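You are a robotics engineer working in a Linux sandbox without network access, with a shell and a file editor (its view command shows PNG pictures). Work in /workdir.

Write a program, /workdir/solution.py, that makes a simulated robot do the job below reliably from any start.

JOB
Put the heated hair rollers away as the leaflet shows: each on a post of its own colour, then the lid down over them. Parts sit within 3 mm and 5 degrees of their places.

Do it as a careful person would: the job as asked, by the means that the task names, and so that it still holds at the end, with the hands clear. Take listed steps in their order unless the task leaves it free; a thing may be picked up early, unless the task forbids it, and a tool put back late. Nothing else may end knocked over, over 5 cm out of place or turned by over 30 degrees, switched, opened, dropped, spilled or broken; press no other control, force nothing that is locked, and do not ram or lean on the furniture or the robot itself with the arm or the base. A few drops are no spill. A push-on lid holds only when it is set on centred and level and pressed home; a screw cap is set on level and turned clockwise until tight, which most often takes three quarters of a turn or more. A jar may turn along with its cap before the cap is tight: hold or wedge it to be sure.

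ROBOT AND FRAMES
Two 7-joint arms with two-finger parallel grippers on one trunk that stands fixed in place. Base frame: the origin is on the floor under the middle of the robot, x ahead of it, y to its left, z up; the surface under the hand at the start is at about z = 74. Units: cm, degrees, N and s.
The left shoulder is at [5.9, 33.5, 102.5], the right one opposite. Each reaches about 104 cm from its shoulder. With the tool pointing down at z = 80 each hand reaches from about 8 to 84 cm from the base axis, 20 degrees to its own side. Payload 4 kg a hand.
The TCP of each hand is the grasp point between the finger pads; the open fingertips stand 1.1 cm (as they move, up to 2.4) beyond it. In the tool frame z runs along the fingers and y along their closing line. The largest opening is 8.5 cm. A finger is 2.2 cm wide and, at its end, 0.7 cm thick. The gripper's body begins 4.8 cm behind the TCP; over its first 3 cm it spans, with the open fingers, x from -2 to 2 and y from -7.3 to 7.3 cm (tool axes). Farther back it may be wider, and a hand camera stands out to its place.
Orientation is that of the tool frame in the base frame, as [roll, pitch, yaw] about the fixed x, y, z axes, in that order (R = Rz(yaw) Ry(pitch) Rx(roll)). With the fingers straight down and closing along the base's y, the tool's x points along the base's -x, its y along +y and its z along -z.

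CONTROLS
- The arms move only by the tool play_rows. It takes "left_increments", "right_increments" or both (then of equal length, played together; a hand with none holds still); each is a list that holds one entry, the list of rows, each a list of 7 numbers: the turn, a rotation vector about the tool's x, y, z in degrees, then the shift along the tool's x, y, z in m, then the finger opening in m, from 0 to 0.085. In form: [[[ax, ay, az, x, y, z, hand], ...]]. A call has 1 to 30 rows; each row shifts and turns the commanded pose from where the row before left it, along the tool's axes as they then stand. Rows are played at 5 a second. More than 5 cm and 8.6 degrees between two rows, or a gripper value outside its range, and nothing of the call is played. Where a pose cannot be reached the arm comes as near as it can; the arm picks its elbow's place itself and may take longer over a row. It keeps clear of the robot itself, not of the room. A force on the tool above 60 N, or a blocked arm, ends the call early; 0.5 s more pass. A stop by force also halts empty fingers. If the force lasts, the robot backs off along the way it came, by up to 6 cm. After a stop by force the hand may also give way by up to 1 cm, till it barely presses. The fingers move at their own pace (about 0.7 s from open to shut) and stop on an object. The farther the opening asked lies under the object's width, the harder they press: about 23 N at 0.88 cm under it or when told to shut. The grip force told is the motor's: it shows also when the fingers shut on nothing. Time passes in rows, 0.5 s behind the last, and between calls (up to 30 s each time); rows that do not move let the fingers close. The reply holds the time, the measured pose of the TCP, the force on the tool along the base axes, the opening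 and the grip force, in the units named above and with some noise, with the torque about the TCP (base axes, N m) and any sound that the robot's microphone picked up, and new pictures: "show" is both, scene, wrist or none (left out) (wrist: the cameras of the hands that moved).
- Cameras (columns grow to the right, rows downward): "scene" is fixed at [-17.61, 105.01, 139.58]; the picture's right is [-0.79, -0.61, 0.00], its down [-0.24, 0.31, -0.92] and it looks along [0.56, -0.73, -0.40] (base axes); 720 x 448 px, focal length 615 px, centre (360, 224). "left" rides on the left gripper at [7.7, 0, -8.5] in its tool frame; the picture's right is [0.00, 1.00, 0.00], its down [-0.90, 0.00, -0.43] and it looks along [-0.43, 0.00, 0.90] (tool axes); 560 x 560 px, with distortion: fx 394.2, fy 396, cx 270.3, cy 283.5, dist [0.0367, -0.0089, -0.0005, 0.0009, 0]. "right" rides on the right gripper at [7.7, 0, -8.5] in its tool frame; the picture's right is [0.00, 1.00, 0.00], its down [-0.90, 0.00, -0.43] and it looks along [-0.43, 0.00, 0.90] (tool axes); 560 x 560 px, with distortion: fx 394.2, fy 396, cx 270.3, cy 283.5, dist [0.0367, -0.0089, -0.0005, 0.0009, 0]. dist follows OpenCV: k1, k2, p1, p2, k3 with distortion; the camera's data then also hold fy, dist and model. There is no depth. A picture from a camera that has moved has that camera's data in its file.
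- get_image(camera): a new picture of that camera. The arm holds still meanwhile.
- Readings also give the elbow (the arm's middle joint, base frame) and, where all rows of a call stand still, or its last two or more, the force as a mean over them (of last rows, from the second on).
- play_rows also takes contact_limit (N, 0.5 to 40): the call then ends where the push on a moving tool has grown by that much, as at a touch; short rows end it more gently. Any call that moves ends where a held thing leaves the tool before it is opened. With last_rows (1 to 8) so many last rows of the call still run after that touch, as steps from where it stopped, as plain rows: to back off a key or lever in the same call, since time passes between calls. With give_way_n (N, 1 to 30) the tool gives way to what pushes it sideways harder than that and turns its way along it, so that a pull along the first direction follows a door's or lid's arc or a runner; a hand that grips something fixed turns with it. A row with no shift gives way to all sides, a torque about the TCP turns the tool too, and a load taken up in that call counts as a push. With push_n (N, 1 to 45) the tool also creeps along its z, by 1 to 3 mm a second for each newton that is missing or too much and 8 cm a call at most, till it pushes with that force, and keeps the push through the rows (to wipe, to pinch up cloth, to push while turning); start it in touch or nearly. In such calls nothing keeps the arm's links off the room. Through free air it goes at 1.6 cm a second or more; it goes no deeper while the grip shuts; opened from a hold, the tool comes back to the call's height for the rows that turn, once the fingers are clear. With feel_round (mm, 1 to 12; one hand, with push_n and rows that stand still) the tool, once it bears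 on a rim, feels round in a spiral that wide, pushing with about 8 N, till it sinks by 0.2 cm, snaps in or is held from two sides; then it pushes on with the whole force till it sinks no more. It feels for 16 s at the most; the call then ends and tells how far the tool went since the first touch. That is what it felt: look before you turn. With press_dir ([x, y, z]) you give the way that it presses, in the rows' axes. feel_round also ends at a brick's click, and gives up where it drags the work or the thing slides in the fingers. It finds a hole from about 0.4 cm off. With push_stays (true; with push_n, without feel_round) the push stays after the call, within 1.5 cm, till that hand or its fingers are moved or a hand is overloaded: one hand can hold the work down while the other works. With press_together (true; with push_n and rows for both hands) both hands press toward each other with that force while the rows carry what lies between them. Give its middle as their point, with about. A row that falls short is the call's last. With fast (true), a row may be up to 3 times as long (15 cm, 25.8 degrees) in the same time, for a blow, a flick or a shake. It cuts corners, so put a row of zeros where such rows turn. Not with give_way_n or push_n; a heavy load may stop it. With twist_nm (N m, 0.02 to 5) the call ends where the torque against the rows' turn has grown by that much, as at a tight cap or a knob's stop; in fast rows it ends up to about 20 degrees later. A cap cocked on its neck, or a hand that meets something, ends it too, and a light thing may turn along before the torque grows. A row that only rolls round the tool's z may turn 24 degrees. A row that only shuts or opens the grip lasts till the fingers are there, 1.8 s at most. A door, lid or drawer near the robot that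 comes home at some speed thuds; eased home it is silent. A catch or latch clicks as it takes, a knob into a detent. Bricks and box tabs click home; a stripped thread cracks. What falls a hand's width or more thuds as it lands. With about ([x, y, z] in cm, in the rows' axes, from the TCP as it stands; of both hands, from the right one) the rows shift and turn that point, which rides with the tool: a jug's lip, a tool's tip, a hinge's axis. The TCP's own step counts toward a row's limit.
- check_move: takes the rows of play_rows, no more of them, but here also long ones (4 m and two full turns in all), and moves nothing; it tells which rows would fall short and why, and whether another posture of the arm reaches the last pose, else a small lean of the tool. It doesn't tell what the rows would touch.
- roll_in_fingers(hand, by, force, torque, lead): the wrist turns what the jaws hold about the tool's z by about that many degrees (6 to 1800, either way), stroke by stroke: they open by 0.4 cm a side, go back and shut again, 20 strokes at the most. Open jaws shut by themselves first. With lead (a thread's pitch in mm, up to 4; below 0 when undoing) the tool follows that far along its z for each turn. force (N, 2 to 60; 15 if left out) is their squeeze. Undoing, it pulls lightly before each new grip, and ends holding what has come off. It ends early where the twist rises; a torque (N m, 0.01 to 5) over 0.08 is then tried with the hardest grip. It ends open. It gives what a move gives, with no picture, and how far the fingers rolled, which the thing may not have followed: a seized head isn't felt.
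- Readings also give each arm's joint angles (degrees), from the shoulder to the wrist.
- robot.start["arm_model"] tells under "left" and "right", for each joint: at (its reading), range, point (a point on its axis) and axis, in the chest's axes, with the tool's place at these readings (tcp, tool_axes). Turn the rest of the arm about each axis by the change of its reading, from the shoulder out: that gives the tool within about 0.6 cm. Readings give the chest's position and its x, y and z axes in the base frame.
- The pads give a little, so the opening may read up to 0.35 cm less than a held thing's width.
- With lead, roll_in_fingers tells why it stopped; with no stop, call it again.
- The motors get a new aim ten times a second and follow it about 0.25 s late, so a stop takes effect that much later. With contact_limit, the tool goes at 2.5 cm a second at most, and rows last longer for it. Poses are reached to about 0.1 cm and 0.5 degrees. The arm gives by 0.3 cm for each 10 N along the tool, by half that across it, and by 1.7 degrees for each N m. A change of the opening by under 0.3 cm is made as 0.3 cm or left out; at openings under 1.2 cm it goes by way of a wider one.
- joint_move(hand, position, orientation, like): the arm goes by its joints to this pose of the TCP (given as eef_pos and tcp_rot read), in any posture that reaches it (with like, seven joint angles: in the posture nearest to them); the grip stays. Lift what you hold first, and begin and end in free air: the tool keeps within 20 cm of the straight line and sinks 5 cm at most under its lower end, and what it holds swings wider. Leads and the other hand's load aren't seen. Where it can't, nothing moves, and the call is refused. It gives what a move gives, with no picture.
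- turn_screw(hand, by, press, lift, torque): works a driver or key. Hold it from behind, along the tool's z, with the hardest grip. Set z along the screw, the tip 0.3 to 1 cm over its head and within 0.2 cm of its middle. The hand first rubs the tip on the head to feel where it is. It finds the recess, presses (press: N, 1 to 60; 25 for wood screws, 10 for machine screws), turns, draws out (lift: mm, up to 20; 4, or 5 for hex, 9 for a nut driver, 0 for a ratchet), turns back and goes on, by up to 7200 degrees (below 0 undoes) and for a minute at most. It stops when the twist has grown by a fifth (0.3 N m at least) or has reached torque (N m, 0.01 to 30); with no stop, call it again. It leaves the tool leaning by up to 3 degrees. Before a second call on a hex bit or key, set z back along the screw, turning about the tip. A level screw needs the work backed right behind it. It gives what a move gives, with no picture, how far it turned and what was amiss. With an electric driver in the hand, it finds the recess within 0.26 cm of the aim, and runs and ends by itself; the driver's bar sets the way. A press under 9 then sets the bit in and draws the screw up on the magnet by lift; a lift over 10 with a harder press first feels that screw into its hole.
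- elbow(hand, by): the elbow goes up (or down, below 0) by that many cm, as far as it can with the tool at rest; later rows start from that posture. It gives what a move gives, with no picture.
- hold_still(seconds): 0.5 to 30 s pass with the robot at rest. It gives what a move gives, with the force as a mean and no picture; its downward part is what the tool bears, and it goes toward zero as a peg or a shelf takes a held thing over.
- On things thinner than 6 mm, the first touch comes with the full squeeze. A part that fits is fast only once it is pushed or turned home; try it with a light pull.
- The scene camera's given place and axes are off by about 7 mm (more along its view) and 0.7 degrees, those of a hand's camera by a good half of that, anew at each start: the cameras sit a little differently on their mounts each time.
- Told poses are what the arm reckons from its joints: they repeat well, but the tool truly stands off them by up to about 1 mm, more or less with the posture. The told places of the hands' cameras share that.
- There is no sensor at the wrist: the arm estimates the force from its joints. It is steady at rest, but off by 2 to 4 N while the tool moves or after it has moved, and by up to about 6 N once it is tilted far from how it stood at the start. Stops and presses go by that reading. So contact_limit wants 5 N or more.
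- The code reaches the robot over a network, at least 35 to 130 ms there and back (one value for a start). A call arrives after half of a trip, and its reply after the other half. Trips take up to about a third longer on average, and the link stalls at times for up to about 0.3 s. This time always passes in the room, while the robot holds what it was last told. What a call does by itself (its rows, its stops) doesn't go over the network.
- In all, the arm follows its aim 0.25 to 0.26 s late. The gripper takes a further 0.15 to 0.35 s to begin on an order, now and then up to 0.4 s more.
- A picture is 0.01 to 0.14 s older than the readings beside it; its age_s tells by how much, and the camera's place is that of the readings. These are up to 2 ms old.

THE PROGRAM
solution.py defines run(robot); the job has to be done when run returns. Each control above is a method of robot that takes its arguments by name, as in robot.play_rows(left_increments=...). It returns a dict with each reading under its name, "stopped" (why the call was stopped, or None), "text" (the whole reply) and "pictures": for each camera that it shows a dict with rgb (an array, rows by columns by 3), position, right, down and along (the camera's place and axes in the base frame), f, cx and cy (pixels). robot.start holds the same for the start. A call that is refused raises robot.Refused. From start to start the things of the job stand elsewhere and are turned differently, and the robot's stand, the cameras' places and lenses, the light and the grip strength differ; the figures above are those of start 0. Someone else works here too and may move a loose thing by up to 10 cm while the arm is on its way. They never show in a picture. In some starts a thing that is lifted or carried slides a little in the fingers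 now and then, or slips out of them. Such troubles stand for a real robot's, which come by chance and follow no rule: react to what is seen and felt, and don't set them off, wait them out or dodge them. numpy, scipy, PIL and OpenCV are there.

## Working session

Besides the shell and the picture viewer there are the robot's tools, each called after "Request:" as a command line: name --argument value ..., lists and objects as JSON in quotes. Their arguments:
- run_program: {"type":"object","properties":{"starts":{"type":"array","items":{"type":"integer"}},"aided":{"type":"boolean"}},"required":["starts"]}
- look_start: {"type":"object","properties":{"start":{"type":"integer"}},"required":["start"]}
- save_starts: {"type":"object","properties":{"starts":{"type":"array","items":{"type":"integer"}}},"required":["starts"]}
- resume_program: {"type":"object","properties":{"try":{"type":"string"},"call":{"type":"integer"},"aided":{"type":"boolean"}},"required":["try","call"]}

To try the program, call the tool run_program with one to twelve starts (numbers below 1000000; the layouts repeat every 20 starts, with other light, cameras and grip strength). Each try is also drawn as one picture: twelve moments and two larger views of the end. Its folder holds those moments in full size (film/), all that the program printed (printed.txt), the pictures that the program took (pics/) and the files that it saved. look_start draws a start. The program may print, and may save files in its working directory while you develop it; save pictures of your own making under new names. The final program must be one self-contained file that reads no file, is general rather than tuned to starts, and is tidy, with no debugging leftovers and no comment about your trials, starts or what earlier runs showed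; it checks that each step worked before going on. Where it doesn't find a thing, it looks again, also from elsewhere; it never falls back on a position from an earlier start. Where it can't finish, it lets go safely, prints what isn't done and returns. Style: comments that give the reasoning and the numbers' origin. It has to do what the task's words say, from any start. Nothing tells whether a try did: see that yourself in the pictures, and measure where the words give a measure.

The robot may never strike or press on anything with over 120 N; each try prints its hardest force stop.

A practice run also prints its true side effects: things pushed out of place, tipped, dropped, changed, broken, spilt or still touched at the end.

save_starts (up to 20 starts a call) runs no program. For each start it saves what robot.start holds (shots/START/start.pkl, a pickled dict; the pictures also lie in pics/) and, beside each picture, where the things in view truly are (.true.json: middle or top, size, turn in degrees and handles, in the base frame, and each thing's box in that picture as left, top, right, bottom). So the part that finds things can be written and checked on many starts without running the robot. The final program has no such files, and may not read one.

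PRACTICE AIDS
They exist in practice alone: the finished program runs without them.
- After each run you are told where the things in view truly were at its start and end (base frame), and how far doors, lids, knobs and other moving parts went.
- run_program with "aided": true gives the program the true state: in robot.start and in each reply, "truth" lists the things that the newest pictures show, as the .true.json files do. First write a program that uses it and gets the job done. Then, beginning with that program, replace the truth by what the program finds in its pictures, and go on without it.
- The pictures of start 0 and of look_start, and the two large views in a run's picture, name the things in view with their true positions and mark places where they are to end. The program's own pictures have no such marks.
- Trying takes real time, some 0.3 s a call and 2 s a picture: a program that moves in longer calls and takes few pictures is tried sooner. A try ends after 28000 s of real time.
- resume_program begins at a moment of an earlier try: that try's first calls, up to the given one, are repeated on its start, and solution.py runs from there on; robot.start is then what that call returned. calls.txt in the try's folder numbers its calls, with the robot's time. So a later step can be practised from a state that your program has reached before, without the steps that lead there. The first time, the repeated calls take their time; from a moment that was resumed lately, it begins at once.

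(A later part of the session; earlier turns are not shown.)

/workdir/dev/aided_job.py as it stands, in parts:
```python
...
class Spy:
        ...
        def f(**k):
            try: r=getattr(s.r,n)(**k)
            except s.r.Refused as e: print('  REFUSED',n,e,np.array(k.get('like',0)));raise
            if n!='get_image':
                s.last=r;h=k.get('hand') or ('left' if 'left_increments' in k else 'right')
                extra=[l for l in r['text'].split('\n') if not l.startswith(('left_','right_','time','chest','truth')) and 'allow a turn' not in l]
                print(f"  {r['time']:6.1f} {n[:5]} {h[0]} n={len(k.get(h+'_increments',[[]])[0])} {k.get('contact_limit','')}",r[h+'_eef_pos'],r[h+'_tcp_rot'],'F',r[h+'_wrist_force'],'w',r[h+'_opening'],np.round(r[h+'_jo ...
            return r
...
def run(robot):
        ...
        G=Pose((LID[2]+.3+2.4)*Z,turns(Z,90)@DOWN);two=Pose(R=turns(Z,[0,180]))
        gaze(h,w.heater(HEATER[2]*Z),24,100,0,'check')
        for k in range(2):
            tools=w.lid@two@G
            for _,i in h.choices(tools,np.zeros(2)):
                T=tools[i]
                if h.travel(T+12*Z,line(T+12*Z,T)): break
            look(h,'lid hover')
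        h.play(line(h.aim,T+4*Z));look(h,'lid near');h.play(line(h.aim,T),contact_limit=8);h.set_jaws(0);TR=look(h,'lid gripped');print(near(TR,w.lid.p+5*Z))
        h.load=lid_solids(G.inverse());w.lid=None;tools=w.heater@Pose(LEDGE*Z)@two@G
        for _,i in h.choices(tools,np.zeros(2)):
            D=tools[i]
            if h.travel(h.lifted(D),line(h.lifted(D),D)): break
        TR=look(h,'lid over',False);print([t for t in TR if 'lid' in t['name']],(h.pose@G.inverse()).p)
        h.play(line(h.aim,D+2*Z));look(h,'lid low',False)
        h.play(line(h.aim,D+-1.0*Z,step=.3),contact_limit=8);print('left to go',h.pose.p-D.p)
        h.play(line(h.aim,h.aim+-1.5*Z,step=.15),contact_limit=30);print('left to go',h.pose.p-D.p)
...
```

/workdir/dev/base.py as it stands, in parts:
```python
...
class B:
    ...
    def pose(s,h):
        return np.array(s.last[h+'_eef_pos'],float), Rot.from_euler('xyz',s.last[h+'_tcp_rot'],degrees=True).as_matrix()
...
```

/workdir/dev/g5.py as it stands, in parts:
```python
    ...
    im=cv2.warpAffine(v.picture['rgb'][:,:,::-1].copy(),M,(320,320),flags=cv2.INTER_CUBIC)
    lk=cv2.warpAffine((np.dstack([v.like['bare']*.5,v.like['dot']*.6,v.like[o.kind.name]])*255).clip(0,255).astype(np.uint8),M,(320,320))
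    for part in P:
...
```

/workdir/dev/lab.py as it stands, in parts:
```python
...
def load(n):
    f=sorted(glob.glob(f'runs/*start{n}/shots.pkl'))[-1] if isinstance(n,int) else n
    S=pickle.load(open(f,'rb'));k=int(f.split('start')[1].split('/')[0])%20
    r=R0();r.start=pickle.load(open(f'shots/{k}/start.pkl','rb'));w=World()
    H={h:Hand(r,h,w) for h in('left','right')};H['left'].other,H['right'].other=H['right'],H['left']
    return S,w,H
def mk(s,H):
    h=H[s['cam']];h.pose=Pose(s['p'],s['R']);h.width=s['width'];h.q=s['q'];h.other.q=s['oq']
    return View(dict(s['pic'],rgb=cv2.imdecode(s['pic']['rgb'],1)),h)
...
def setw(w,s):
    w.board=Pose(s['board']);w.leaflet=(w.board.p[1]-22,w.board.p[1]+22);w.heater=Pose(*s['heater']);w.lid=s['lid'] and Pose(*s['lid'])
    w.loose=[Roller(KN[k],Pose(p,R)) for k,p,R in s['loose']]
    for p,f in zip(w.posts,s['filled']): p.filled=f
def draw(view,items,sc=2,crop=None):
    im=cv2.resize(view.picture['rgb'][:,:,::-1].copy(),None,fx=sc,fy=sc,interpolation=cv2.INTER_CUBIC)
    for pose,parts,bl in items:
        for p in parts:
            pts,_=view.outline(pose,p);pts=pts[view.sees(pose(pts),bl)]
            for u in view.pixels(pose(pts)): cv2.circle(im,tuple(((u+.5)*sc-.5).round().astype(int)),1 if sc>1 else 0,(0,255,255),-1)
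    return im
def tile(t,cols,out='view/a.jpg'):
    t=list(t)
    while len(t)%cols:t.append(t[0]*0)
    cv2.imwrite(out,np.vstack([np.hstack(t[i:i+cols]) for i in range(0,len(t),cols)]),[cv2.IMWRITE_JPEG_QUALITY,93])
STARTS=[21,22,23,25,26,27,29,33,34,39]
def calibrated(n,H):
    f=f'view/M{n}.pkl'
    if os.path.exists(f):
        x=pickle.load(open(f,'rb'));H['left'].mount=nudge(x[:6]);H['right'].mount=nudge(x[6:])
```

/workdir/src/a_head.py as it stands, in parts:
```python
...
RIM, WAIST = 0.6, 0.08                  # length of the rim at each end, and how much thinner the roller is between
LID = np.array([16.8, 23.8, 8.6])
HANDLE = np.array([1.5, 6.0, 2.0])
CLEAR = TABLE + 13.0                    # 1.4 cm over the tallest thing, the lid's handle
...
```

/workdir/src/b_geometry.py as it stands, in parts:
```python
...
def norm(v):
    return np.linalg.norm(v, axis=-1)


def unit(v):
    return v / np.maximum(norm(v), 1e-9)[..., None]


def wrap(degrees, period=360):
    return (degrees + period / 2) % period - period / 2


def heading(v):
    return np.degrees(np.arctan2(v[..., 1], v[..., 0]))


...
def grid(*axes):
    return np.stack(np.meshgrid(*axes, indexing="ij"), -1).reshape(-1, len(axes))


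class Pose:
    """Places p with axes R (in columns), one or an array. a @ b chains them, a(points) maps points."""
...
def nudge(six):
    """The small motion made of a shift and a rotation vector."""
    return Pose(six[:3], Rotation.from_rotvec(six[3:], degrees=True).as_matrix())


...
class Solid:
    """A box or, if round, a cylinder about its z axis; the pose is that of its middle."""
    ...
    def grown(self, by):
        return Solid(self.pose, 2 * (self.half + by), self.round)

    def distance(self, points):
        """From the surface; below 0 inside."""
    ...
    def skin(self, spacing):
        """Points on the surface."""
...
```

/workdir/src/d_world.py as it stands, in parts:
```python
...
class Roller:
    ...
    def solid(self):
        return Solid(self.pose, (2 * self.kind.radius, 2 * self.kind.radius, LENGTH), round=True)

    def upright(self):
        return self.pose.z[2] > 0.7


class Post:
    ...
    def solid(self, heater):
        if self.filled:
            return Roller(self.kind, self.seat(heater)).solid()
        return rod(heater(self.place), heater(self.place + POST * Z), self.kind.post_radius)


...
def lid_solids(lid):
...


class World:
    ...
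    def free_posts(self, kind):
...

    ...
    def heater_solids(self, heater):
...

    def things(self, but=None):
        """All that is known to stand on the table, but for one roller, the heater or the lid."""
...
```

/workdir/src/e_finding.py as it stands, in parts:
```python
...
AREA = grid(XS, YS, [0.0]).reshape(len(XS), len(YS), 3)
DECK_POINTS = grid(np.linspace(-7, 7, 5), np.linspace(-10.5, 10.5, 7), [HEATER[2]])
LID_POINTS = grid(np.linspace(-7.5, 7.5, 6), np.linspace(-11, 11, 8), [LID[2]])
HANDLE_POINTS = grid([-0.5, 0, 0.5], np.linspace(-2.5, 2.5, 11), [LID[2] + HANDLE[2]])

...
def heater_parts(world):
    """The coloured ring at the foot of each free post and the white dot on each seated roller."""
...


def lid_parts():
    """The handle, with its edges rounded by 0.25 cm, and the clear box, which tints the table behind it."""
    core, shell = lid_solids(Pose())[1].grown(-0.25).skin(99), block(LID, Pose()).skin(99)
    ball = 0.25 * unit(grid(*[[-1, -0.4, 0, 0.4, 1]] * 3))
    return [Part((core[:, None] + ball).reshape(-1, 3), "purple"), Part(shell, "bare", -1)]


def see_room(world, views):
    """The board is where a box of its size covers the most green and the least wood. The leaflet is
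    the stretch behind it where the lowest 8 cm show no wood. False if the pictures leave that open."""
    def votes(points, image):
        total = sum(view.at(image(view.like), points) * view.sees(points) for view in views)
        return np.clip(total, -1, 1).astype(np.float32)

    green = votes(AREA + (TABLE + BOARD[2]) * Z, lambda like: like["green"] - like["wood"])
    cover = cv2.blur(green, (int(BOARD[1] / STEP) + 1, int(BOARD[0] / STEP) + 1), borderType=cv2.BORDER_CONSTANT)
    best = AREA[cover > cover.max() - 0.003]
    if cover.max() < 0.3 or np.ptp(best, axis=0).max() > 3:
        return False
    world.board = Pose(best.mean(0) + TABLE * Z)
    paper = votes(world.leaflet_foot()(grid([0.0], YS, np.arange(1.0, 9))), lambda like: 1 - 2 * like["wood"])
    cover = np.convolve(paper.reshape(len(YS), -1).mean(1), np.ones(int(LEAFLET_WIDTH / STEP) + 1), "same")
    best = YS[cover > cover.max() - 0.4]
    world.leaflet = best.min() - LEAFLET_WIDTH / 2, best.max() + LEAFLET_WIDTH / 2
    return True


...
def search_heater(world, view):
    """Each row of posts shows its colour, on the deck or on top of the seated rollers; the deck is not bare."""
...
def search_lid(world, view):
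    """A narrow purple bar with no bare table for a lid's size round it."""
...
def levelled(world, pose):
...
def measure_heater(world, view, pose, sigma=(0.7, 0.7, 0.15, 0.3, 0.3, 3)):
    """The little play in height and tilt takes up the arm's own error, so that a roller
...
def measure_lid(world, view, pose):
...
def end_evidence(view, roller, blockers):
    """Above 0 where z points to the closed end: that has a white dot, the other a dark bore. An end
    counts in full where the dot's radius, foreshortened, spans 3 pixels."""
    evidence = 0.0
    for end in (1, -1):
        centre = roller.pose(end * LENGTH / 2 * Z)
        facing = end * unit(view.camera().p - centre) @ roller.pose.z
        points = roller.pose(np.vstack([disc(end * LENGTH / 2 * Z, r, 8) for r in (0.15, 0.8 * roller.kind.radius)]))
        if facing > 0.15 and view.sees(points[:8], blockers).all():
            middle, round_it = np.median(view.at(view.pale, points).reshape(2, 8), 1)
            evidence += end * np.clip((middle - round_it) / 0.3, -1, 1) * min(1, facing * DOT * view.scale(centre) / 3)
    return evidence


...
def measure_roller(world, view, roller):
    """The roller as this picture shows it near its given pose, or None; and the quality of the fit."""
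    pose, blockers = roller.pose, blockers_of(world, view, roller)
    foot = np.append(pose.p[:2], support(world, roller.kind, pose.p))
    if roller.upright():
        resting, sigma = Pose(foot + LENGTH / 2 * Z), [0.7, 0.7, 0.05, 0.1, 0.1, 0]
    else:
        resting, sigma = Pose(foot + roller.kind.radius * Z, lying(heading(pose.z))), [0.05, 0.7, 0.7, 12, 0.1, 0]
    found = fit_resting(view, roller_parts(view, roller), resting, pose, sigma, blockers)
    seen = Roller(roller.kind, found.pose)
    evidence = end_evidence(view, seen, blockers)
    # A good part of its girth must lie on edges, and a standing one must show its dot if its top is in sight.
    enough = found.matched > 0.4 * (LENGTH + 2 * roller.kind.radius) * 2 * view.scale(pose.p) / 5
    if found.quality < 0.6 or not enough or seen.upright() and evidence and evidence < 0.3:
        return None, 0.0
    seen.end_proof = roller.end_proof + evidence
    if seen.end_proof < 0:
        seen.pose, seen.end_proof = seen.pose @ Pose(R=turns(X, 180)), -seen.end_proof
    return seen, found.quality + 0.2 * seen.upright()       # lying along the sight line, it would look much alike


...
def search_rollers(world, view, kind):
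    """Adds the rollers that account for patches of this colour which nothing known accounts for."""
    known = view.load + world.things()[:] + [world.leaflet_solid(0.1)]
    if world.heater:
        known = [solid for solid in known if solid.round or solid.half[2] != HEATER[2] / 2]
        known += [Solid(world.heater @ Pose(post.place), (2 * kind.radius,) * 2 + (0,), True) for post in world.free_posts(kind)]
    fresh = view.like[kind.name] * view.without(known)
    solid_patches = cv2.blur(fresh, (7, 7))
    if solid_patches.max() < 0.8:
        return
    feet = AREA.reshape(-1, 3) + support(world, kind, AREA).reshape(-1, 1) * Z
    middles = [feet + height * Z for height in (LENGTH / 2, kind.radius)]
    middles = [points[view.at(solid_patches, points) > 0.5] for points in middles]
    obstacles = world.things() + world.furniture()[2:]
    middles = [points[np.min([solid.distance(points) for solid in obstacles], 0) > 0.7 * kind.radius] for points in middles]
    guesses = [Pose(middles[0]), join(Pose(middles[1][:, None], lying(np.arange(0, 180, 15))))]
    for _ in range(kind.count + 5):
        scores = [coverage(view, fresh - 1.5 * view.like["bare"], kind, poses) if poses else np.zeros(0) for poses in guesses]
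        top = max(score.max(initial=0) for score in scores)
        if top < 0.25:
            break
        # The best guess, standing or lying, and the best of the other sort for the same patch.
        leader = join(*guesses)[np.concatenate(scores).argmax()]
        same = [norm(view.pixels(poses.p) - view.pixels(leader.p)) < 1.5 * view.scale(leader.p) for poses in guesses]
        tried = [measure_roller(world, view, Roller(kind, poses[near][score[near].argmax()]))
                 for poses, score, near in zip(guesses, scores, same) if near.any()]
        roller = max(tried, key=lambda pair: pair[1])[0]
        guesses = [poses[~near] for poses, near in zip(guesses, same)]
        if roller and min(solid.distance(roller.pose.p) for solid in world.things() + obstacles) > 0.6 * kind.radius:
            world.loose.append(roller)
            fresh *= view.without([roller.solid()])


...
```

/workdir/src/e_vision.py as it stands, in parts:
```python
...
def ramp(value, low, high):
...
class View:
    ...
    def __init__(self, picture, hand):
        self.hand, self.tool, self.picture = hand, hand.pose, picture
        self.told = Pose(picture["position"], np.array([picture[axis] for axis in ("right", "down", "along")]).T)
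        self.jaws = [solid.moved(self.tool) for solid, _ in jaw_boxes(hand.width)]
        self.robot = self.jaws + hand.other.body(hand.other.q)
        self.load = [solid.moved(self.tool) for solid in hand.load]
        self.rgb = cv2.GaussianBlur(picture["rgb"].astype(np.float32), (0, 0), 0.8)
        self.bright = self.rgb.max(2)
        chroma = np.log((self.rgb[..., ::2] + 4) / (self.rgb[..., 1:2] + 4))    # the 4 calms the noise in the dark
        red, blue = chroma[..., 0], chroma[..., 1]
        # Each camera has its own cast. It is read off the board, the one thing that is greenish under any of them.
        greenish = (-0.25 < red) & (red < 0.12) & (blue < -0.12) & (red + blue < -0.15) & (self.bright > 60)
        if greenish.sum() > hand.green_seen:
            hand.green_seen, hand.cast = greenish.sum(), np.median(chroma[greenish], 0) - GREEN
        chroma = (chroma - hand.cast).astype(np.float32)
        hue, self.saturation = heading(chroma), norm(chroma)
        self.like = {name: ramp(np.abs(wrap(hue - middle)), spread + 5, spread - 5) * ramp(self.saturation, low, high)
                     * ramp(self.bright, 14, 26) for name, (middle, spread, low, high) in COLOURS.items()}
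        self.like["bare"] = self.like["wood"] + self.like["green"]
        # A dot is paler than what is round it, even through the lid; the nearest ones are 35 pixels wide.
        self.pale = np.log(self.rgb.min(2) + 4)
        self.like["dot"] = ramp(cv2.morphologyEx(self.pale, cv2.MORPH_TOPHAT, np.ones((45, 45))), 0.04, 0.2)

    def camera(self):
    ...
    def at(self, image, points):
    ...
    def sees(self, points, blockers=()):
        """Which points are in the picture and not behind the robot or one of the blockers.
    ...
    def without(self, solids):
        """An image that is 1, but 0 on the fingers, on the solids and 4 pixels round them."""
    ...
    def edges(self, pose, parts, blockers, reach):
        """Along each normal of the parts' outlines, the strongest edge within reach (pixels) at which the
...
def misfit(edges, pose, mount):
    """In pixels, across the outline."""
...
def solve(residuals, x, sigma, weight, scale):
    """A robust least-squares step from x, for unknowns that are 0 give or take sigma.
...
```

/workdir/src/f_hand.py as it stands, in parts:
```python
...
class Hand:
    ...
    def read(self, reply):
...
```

View /workdir/view/a.jpg

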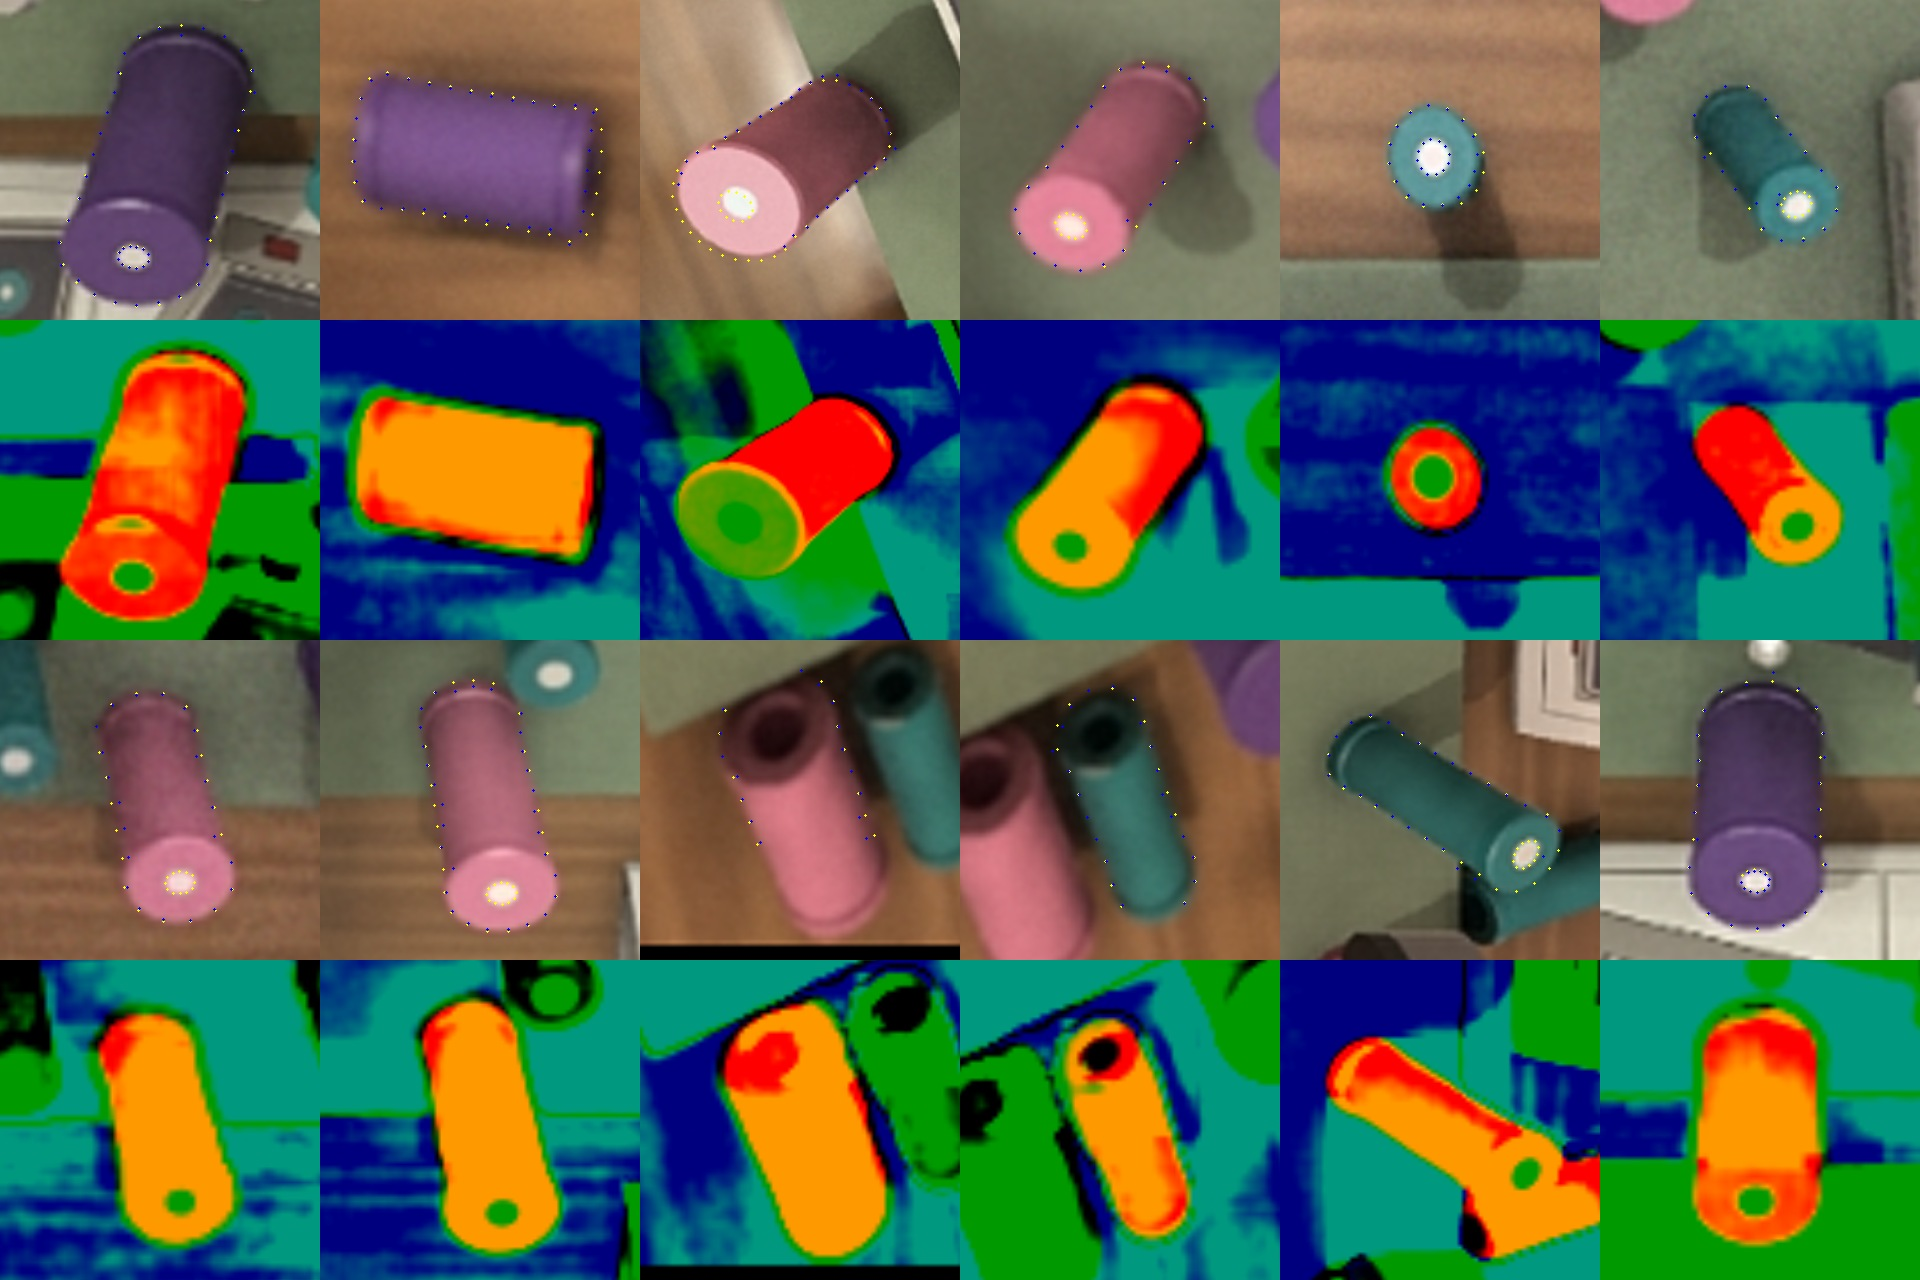

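```bash
cd /workdir && export OMP_NUM_THREADS=1 && python - <<'E'
s=open('src/e_vision.py').read()
s=s.replace('''        # A dot is paler than what is round it, even through the lid; the nearest ones are 35 pixels wide.
        self.pale = np.log(self.rgb.min(2) + 4)
        self.like["dot"] = ramp(cv2.morphologyEx(self.pale, cv2.MORPH_TOPHAT, np.ones((45, 45))), 0.04, 0.2)
''','''        # A dot is paler than what is round it, by a fifth even through the lid; that much counts as a step of 1.
        self.like["pale"] = 5 * np.log((self.rgb.min(2) + 4) / 260)
''')
open('src/e_vision.py','w').write(s)
s=open('src/e_finding.py').read()
s=s.replace('"dot")','"pale")').replace("view.at(view.pale, points)",'view.at(view.like["pale"], points)').replace("(middle - round_it) / 0.3","(middle - round_it) / 1.5")
s=s.replace("    return seen, found.quality + 0.2 * seen.upright()       # lying along the sight line, it would look much alike\n",
"    return seen, found.quality + 0.3 * seen.upright() * evidence    # but for the dot, one lying along the sight line looks alike\n")
a=s.index("    known = view.load + world.things()[:]");b=s.index("    feet = AREA")
s=s[:a]+'''    known = view.load + [roller.solid() for roller in world.loose] + (lid_solids(world.lid) if world.lid else [])
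    if world.heater:
        known += [post.solid(world.heater) for post in world.posts]
        known += [Solid(world.heater @ Pose(post.place), [2 * kind.radius] * 2 + [0], True) for post in world.free_posts(kind)]
    fresh = view.like[kind.name] * view.without(known)
    patches = cv2.dilate(cv2.erode(fresh, np.ones((4, 4))), np.ones((9, 9)))     # drops thin fringes, closes dots
'''+s[b:]
s=s.replace("view.at(solid_patches, points) > 0.5","view.at(patches, points) > 0.5")
s=s.replace('''        if roller and min(solid.distance(roller.pose.p) for solid in world.things() + obstacles) > 0.6 * kind.radius:
''','''        if (roller and view.sees(roller.solid().skin(1.5)).mean() > 0.8
                and min(solid.distance(roller.pose.p) for solid in world.things() + obstacles) > 0.6 * kind.radius):
''')
open('src/e_finding.py','w').write(s)
E
sed -i "s/v.like\['dot'\]\*.6/v.like['bare']*0/" dev/g5.py
python dev/g4.py "STARTS[:5]" start,high,calib > view/o1 2>&1 & python dev/g4.py "STARTS[5:]" start,high,calib > view/o2 2>&1; wait; cat view/o1 view/o2
```

```text
22 2 high [('FALSE', 'teal', [61.6, -15.3, 78.1], True, 1.9, 0.53)]
22 4 calib [('FALSE', 'purple', [78.1, 12.6, 76.9], False, 1.7, 0.79), ('miss', 'purple', [77.1, 11.9, 78.1], True)]
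22 5 calib [('FALSE', 'purple', [41.1, 4.5, 75.9], False, 1.3, 0.93), ('miss', 'purple', [42.4, 4.3, 75.9], False)]
22 6 calib [('FALSE', 'teal', [49.6, -31.5, 75.1], False, 1.7, 0.67)]
23 5 calib [('FALSE', 'pink', [60.4, -19.6, 76.5], False, 2.3, 0.76), ('FALSE', 'teal', [66.0, -22.6, 76.2], False, 2.8, 0.61), ('miss', 'pink', [60.6, -17.9, 78.1], True)]
23 6 calib [('FALSE', 'teal', [71.3, -25.5, 77.1], True, 2.5, 1.0), ('miss', 'teal', [70.6, -23.3, 78.1], True)]
25 3 high [('miss', 'teal', [73.4, -11.8, 78.1], True)]
25 5 calib [('miss', 'purple', [44.6, -0.3, 77.1], True)]
25 6 calib [('miss', 'teal', [45.0, -16.8, 77.1], True)]
26 2 high [('FALSE', 'pink', [65.8, -17.0, 75.5], False, 1.1, 0.6)]
26 4 calib [('miss', 'purple', [72.4, 20.8, 78.1], True)]
{'ok': 239, 'miss': 8, 'false': 8, 'views': 40} 0.74406105785
1 0 124 d [0.11 0.18 0.62] ang [0.01 0.02 0.03] proof [0.57 0.78 1.  ]
1 9 75 d [0.1  0.17 0.25] ang [0.02 0.03 0.04] proof [0.78 1.   1.  ]
0 0 27 d [0.14 0.32 0.33] ang [0.56 1.4  2.57] proof [0.  0.  0.8]
0 9 13 d [0.11 0.15 0.28] ang [0.49 0.69 0.9 ] proof [0.   0.   0.27]
27 1 start [('miss', 'pink', [62.2, -10.4, 78.1], True)]
27 5 calib [('FALSE', 'pink', [48.7, -28.7, 76.5], False, 2.2, 0.68), ('miss', 'teal', [45.4, -8.0, 77.1], True)]
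27 8 calib [('miss', 'teal', [45.4, -8.0, 77.1], True)]
29 4 calib [('miss', 'purple', [78.5, 10.9, 78.1], True)]
29 6 calib [('FALSE', 'teal', [45.4, -5.3, 75.1], False, 1.6, 0.71)]
33 0 start [('FALSE', 'purple', [65.5, -18.0, 75.9], False, 1.4, 0.6)]
33 1 start [('miss', 'purple', [74.3, 0.6, 78.1], True)]
33 2 high [('FALSE', 'pink', [56.3, -17.8, 75.5], False, 1.1, 0.79), ('miss', 'pink', [56.4, -18.9, 75.5], False)]
33 3 high [('miss', 'teal', [66.8, 1.6, 78.1], True)]
34 1 start [('miss', 'teal', [58.6, 2.1, 78.1], True)]
34 5 calib [('FALSE', 'purple', [51.1, -10.8, 76.9], False, 1.7, 0.67)]
34 6 calib [('miss', 'pink', [74.3, -3.0, 78.1], True)]
39 6 calib [('miss', 'teal', [69.6, -16.1, 78.1], True)]
{'ok': 250, 'miss': 10, 'false': 5, 'views': 41} 0.7374375146097562
1 0 141 d [0.1  0.18 0.33] ang [0.01 0.02 0.04] proof [0.59 0.77 1.  ]
1 9 63 d [0.07 0.13 0.87] ang [0.02 0.03 0.05] proof [0.83 1.   1.  ]
0 0 38 d [0.12 0.18 0.22] ang [0.39 1.26 1.68] proof [0.   0.   0.31]
0 9 8 d [0.13 0.28 0.58] ang [0.43 0.93 1.22] proof [0.   0.   0.21]
```

```bash
cd /workdir && export OMP_NUM_THREADS=1 && sed -i 's/view.sees(roller.solid().skin(1.5)).mean() > 0.8/view.sees(roller.solid().grown(1.0).skin(1.5)).mean() > 0.8/' src/e_finding.py && cat > dev/g6.py <<'E'
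# fresh heater and lid search in many views
exec(open('dev/lab.py').read())
_bm=best_match;last={}
def best_match(*a):
    r=_bm(*a);last['s']=r[1];last['p']=r[0];return r
for n in eval(sys.argv[1]):
    S,w,H=load(n);calibrated(n,H);setw(w,S[0]);b=w.board;see_room(w,[mk(x,H) for x in S[:4]]);lf=w.leaflet
    for i,s in enumerate(S):
        if not(s['tag'] in('start','high','calib','side','check','lid hover') or s['tag'] in('after','hover') and i%4==0) or n==33 and i>69: continue
        setw(w,s);w.leaflet=lf;v=mk(s,H);h,l=w.heater,w.lid;w.loose=[]
        vis=v.sees(h(DECK_POINTS)).mean();w.heater=None;p=search_heater(w,v);f=measure_heater(w,v,p)
        e=norm(last['p'].p-h.p),abs(wrap(heading(last['p'].x)-heading(h.x)))
        ok=f is not None and norm(f.p-h.p)<.4 and abs(wrap(heading(f.x)-heading(h.x)))<1.5
        if f and not ok or vis>.5 and not ok: print(n,i,s['tag'],'HEATER','FALSE' if f else 'miss',f"vis {vis:.2f} score {last['s']:.2f} err {e[0]:.1f} {e[1]:.0f} filled {sum(s['filled'])}",f and norm(f.p-h.p).round(2),flush=True)
        w.heater=h;w.lid=None;vis=v.sees(l(HANDLE_POINTS)).mean();p=search_lid(w,v);f=measure_lid(w,v,p)
        e=norm(last['p'].p-l.p),abs(wrap(heading(last['p'].x)-heading(l.x),180))
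        ok=f is not None and norm(f.p-l.p)<.5 and abs(wrap(heading(f.x)-heading(l.x),180))<2
        if f and not ok or vis>.9: print(n,i,s['tag'],'LID','ok' if ok else 'FALSE' if f else 'miss',f"vis {vis:.2f} score {last['s']:.2f} err {e[0]:.1f} {e[1]:.0f}",f and ((f.p-l.p).round(2),wrap(heading(f.x)-heading(l.x),180).round(1)),flush=True)
E
python dev/g6.py "STARTS[:5]" > view/o1 2>&1 & python dev/g6.py "STARTS[5:]" > view/o2 2>&1; wait; cat view/o1 view/o2| sed 's/np.float64//g;s/array//g'
```

```text
21 2 high HEATER miss vis 1.00 score 0.89 err 0.5 1 filled 0 None
21 2 high LID ok vis 1.00 score 0.94 err 1.0 5 (([ 0.15,  0.12, -0.25]), (0.4))
21 92 lid hover LID FALSE vis 1.00 score 0.89 err 0.9 3 (([-0.07,  0.02, -0.78]), (0.1))
21 93 lid hover LID FALSE vis 1.00 score 0.88 err 0.3 3 (([-0.07,  0.02, -0.77]), (0.1))
22 2 high LID ok vis 1.00 score 1.00 err 1.3 1 (([-0.06,  0.03, -0.32]), (0.3))
22 5 calib LID FALSE vis 0.00 score 0.50 err 32.5 79 (([-18.99, -27.4 ,  -0.21]), (-84.4))
22 6 calib HEATER miss vis 1.00 score 0.84 err 0.1 0 filled 0 None
22 8 calib LID ok vis 1.00 score 0.97 err 1.5 1 (([ 0.2 ,  0.35, -0.16]), (0.4))
22 48 after HEATER miss vis 0.89 score 0.70 err 0.1 0 filled 7 None
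22 88 after HEATER miss vis 0.97 score 0.40 err 2.2 4 filled 13 None
22 89 lid hover LID FALSE vis 1.00 score 0.98 err 0.4 1 (([ 0.09,  0.03, -0.79]), (0.5))
22 90 lid hover LID FALSE vis 1.00 score 0.97 err 0.4 1 (([ 0.06,  0.02, -0.8 ]), (0.5))
23 92 lid hover LID FALSE vis 1.00 score 0.99 err 0.7 1 (([ 0.01, -0.03, -0.79]), (0.1))
23 93 lid hover LID FALSE vis 1.00 score 1.00 err 0.7 1 (([ 0.01, -0.03, -0.79]), (0.1))
25 2 high LID miss vis 1.00 score 0.99 err 1.1 0 None
25 24 hover HEATER miss vis 0.51 score 0.19 err 0.4 0 filled 3 None
25 89 lid hover LID FALSE vis 1.00 score 0.90 err 0.5 0 (([-0.02,  0.01, -0.7 ]), (-0.2))
25 90 lid hover LID FALSE vis 1.00 score 0.90 err 0.0 0 (([-0.01,  0.02, -0.69]), (-0.2))
26 87 lid hover LID FALSE vis 1.00 score 0.97 err 0.1 1 (([ 0.1 ,  0.04, -0.79]), (0.1))
26 88 lid hover LID FALSE vis 1.00 score 0.97 err 0.1 1 (([ 0.09,  0.02, -0.79]), (0.1))
27 94 lid hover LID FALSE vis 1.00 score 0.94 err 0.1 0 (([ 0.04, -0.  , -0.83]), (-0.3))
27 95 lid hover LID FALSE vis 1.00 score 0.92 err 0.1 0 (([ 0.05,  0.  , -0.8 ]), (-0.3))
29 2 high LID miss vis 1.00 score 1.00 err 1.0 0 None
29 52 after HEATER miss vis 0.97 score 0.22 err 13.0 39 filled 7 None
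29 88 lid hover LID FALSE vis 1.00 score 0.90 err 0.6 0 (([ 0.04, -0.02, -0.8 ]), (0.1))
29 89 lid hover LID FALSE vis 1.00 score 0.91 err 0.6 0 (([ 0.06, -0.01, -0.8 ]), (0.1))
34 82 lid hover LID FALSE vis 1.00 score 0.99 err 0.6 4 (([ 0.03,  0.04, -0.8 ]), (-0.3))
34 83 lid hover LID FALSE vis 1.00 score 0.99 err 0.6 4 (([ 0.03,  0.04, -0.81]), (-0.3))
39 2 high LID ok vis 1.00 score 0.96 err 1.3 2 (([ 0.08,  0.06, -0.07]), (0.1))
39 4 calib LID FALSE vis 0.00 score 0.40 err 42.2 30 (([-16.22, -39.86,  -0.98]), (-32.3))
39 99 lid hover LID FALSE vis 1.00 score 0.88 err 0.5 2 (([ 0.08, -0.03, -0.73]), (-0.3))
39 100 lid hover LID FALSE vis 1.00 score 0.89 err 0.5 2 (([ 0.09, -0.03, -0.72]), (-0.2))
```

```bash
cd /workdir && export OMP_NUM_THREADS=1 && cat > dev/g7.py <<'E'
exec(open('dev/lab.py').read())
D=[]
for n in STARTS:
    S,w,H=load(n);calibrated(n,H)
    for i,s in enumerate(S):
        if n==33 and i>69 or s['lid'] is None: continue
        if not(s['tag'] in('lid hover','lid near') or i%3==0 and not s['held'] and not s['tag'].startswith('lid')): continue
        setw(w,s);h=H[s['cam']];h.pose=Pose(s['p'],s['R'])
        v=mk(s,H)
        if v.sees(w.lid(HANDLE_POINTS)).mean()>.95: D.append((n,i,v,w.lid,w.things(w.lid)))
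        if sum(d[0]==n for d in D)>=5 and i<80: S[i+1:80]=[dict(x,lid=None) for x in S[i+1:80]]
print(len(D))
def parts(y):
    hw,hl,top,bot,r,bw,bl,bt=y
    core=grid([-hw/2+r,hw/2-r],[-hl/2+r,hl/2-r],[bot+r,top-r]);ball=r*unit(grid(*[[-1,-.4,0,.4,1]]*3))
    return [Part((core[:,None]+ball).reshape(-1,3),'purple'),Part(grid([-bw/2,bw/2],[-bl/2,bl/2],[0,bt]),'bare',-1)]
y=np.array([1.5,5.8,10.3,8.6,.25,16.8,23.8,8.6]);t=[]
for it in range(4):
    A=np.eye(8)*4;B=np.zeros(8);P=parts(y);Q=[]
    for n,i,v,l,bl in D:
        f=fit(v,P,l,[.3,.3,.02,.05,.05,1],bl);Jy=[];Jx=[];R=[];Q.append(f.quality)
        if it==3 and len(t)<12 and (i%2 or i<80): t.append(draw(v,[(f.pose,P,bl)],1))
        for k in(0,1):
            e,_=v.edges(f.pose,P[k:k+1],bl,5 if it<2 else 3);r=misfit(e,f.pose,v.hand.mount);p=e.points;J=np.zeros((len(r),8))
            def d(dp): return (misfit(e._replace(points=p+.01*dp),f.pose,v.hand.mount)-r)/.01
            if not len(r): continue
            if k==0:
                up=(p[:,2:]>(y[2]+y[3])/2);c=np.clip(p,[-y[0]/2+y[4],-y[1]/2+y[4],y[3]+y[4]],[y[0]/2-y[4],y[1]/2-y[4],y[2]-y[4]])
                lo,hi=np.array([-y[0]/2+y[4],-y[1]/2+y[4],y[3]+y[4]]),np.array([y[0]/2-y[4],y[1]/2-y[4],y[2]-y[4]]);u=(c-(lo+hi)/2)/((hi-lo)/2)
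                J[:,0]=d(u*X/2);J[:,1]=d(u*Y/2);J[:,2]=d((1+u[:,2:])/2*Z);J[:,3]=d((1-u[:,2:])/2*Z);J[:,4]=d((p-c)/y[4]-u)
            else: J[:,5]=d(p*X/y[5]);J[:,6]=d(p*Y/y[6]);J[:,7]=d(p*Z/y[7])
            Jy.append(J);R.append(r);Jx.append(np.stack([(misfit(e,f.pose@nudge(.01*np.eye(6)[j]),v.hand.mount)-r)/.01 for j in(0,1,5)],1))
        r=np.concatenate(R);wt=1/np.sqrt(1+(r/1.)**2);Jy=np.vstack(Jy)*wt[:,None];Jx=np.vstack(Jx)*wt[:,None];q=np.linalg.qr(Jx)[0];Jy-=q@(q.T@Jy);A+=Jy.T@Jy;B+=Jy.T@(r*wt)
    y=y-np.linalg.solve(A,B);print(y,np.percentile(Q,[10,50,90]))
tile(t,4)
E
python dev/g7.py
```

```text
28
[ 1.56  6.13 10.5   8.94  0.45 16.32 23.46  8.68] [0.28 0.4  0.44]
[ 1.59  6.25 10.38  8.35  0.46 16.45 23.8   8.31] [0.35 0.47 0.77]
[ 1.59  6.23 10.49  8.09  0.44 16.46 23.81  8.25] [0.66 0.86 0.9 ]
[ 1.57  6.27 10.58  8.04  0.41 16.46 23.8   8.22] [0.83 0.89 0.92]
```

View /workdir/view/a.jpg

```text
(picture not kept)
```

```bash
cd /workdir && export OMP_NUM_THREADS=1 && sed -i 's/y=np.array(\[1.5,5.8,10.3,8.6,.25,16.8,23.8,8.6\])/y=np.array([1.57,7.0,10.58,8.3,.3,16.46,23.8,8.22])/; s/for it in range(4)/for it in range(6)/' dev/g7.py && sed -i 's/if it==3 and/if it==5 and/' dev/g7.py && python dev/g7.py
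```

```text
28
[ 1.55  6.93 10.8   8.27  0.4  16.48 23.51  8.18] [0.81 0.86 0.89]
[ 1.55  6.91 10.82  8.24  0.4  16.49 23.46  8.16] [0.85 0.91 0.94]
[ 1.55  6.91 10.81  8.22  0.39 16.5  23.45  8.14] [0.86 0.93 0.96]
[ 1.55  6.91 10.79  8.21  0.39 16.5  23.45  8.13] [0.86 0.93 0.96]
[ 1.55  6.91 10.78  8.19  0.39 16.51 23.46  8.11] [0.86 0.93 0.96]
[ 1.55  6.92 10.77  8.19  0.39 16.52 23.47  8.1 ] [0.87 0.93 0.96]
```

```bash
cd /workdir && export OMP_NUM_THREADS=1 && python - <<'E'
s=open('dev/g7.py').read()
a=s.index('def parts(y)')
s=s[:a]+'''
def rb(w,l,z0,z1,r):
    core=grid([-w/2+r,w/2-r],[-l/2+r,l/2-r],[z0+r,z1-r]);ball=r*unit(grid(*[[-1,-.4,0,.4,1]]*3));return (core[:,None]+ball).reshape(-1,3)
def parts(y): return [Part(rb(y[0],y[1],y[2],10.6,y[3]),'purple'),Part(rb(y[6],y[7],-.2,y[4],y[5]),'bare',-1)]
def cost(y):
    P=parts(y);c=[];dz=[]
    for n,i,v,l,bl in D[::2]:
        f=fit(v,P,l,[.3,.3,.02,.05,.05,1],bl)
        for k in(0,1):
            e,_=v.edges(f.pose,P[k:k+1],bl,3);r=misfit(e,f.pose,v.hand.mount);c.append(np.log(1+r**2).mean() if len(r) else 0)
    return np.mean(c[::2]).round(3),np.mean(c[1::2]).round(3)
for y in ([1.6,7,8.4,.3,8.4,.6,16.8,23.8],[1.6,7,8.2,.3,8.3,.5,16.8,23.8],[1.6,7,8.2,.35,8.2,.4,16.8,23.8],[1.6,7,8.3,.4,8.3,.4,16.8,23.8],[1.6,7,8.4,.4,8.2,.3,16.8,23.8],[1.6,7,8.2,.4,8.2,.5,16.8,23.8],[1.55,7,8.2,.35,8.1,.3,16.8,23.8],[1.55,7,8.3,.3,8.1,.01,16.5,23.5]): print(y,cost(y),flush=True)
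'''
open('dev/g8.py','w').write(s)
E
python dev/g8.py
```

```text
28
[1.6, 7, 8.4, 0.3, 8.4, 0.6, 16.8, 23.8] (np.float64(0.286), np.float64(0.512))
[1.6, 7, 8.2, 0.3, 8.3, 0.5, 16.8, 23.8] (np.float64(0.271), np.float64(0.438))
[1.6, 7, 8.2, 0.35, 8.2, 0.4, 16.8, 23.8] (np.float64(0.212), np.float64(0.381))
[1.6, 7, 8.3, 0.4, 8.3, 0.4, 16.8, 23.8] (np.float64(0.275), np.float64(0.805))
[1.6, 7, 8.4, 0.4, 8.2, 0.3, 16.8, 23.8] (np.float64(0.267), np.float64(0.689))
[1.6, 7, 8.2, 0.4, 8.2, 0.5, 16.8, 23.8] (np.float64(0.206), np.float64(0.26))
[1.55, 7, 8.2, 0.35, 8.1, 0.3, 16.8, 23.8] (np.float64(0.101), np.float64(0.343))
[1.55, 7, 8.3, 0.3, 8.1, 0.01, 16.5, 23.5] (np.float64(0.137), np.float64(0.237))
```

```bash
cd /workdir && export OMP_NUM_THREADS=1 && python - <<'E'
s=open('src/a_head.py').read()
s=s.replace("LID = np.array([16.8, 23.8, 8.6])","LID = np.array([16.8, 23.8, 8.2])").replace("HANDLE = np.array([1.5, 6.0, 2.0])","HANDLE = np.array([1.55, 7.0, 2.4])")
open('src/a_head.py','w').write(s)
s=open('src/e_finding.py').read()
a=s.index("def lid_parts");b=s.index("def see_room")
s=s[:a]+'''def rounded(solid, radius):
    ball = radius * unit(grid(*[[-1, -0.4, 0, 0.4, 1]] * 3))
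    return (solid.grown(-radius).skin(np.inf)[:, None] + ball).reshape(-1, 3)


def lid_parts():
    """The handle, and the clear box, which tints the bare table behind it; both have rounded edges."""
    shell, handle = lid_solids(Pose())
    return [Part(rounded(handle, 0.35), "purple"), Part(rounded(shell, 0.5), "bare", -1)]


'''+s[b:]
s=s.replace("np.linspace(-2.5, 2.5, 11)","np.linspace(-3, 3, 13)")
open('src/e_finding.py','w').write(s)
E
cat > dev/g9.py <<'E'
exec(open('dev/lab.py').read())
t=[]
for a in sys.argv[1:]:
    n,i=map(int,a.split(':'));S,w,H=load(n);calibrated(n,H);[mk(x,H) for x in S[:4]];s=S[i];setw(w,s);v=mk(s,H);h=w.heater;w.loose=[]
    p=search_heater(w,v) or h;bl=w.heater_solids(p);f=fit(v,heater_parts(w),levelled(w,p),(0.7, 0.7, 0.15, 0.3, 0.3, 3),bl)
    f2=fit(v,heater_parts(w),h,(0.7, 0.7, 0.15, 0.3, 0.3, 3),w.heater_solids(h))
    print(a,p.p-h.p,f.pose.p-h.p,wrap(heading(f.pose.x)-heading(h.x)),f.matched,f.quality,'from truth',f2.matched,f2.quality)
    t.append(draw(v,[(f.pose,heater_parts(w),bl)],1))
tile(t,3)
E
python dev/g9.py 21:2 22:6 22:48 22:88 29:52 25:24
```

```text
21:2 [-0.42  0.19  0.  ] [-0.42  0.19  0.  ] -1.0 0 0.0 from truth 146 1.0
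22:6 [-0.12  0.    0.  ] [-0.12  0.    0.  ] 0.0 0 0.0 from truth 0 0.0
22:48 [-0.12  0.    0.  ] [ 0.12 -0.11 -0.18] 0.0479676272541667 31 0.8611111111111112 from truth 150 0.9554140127388535
22:88 [-2.12 -0.5   0.  ] [-2.13 -0.22  0.11] -12.179691505652471 39 0.2708333333333333 from truth 149 1.0
29:52 [0. 0. 0.] [-0.06 -0.05  0.03] -0.07889519363953923 25 0.9615384615384616 from truth 25 0.9615384615384616
25:24 [0. 0. 0.] [-0.03  0.    0.03] -0.025726501780440003 29 0.7631578947368421 from truth 29 0.7631578947368421
```

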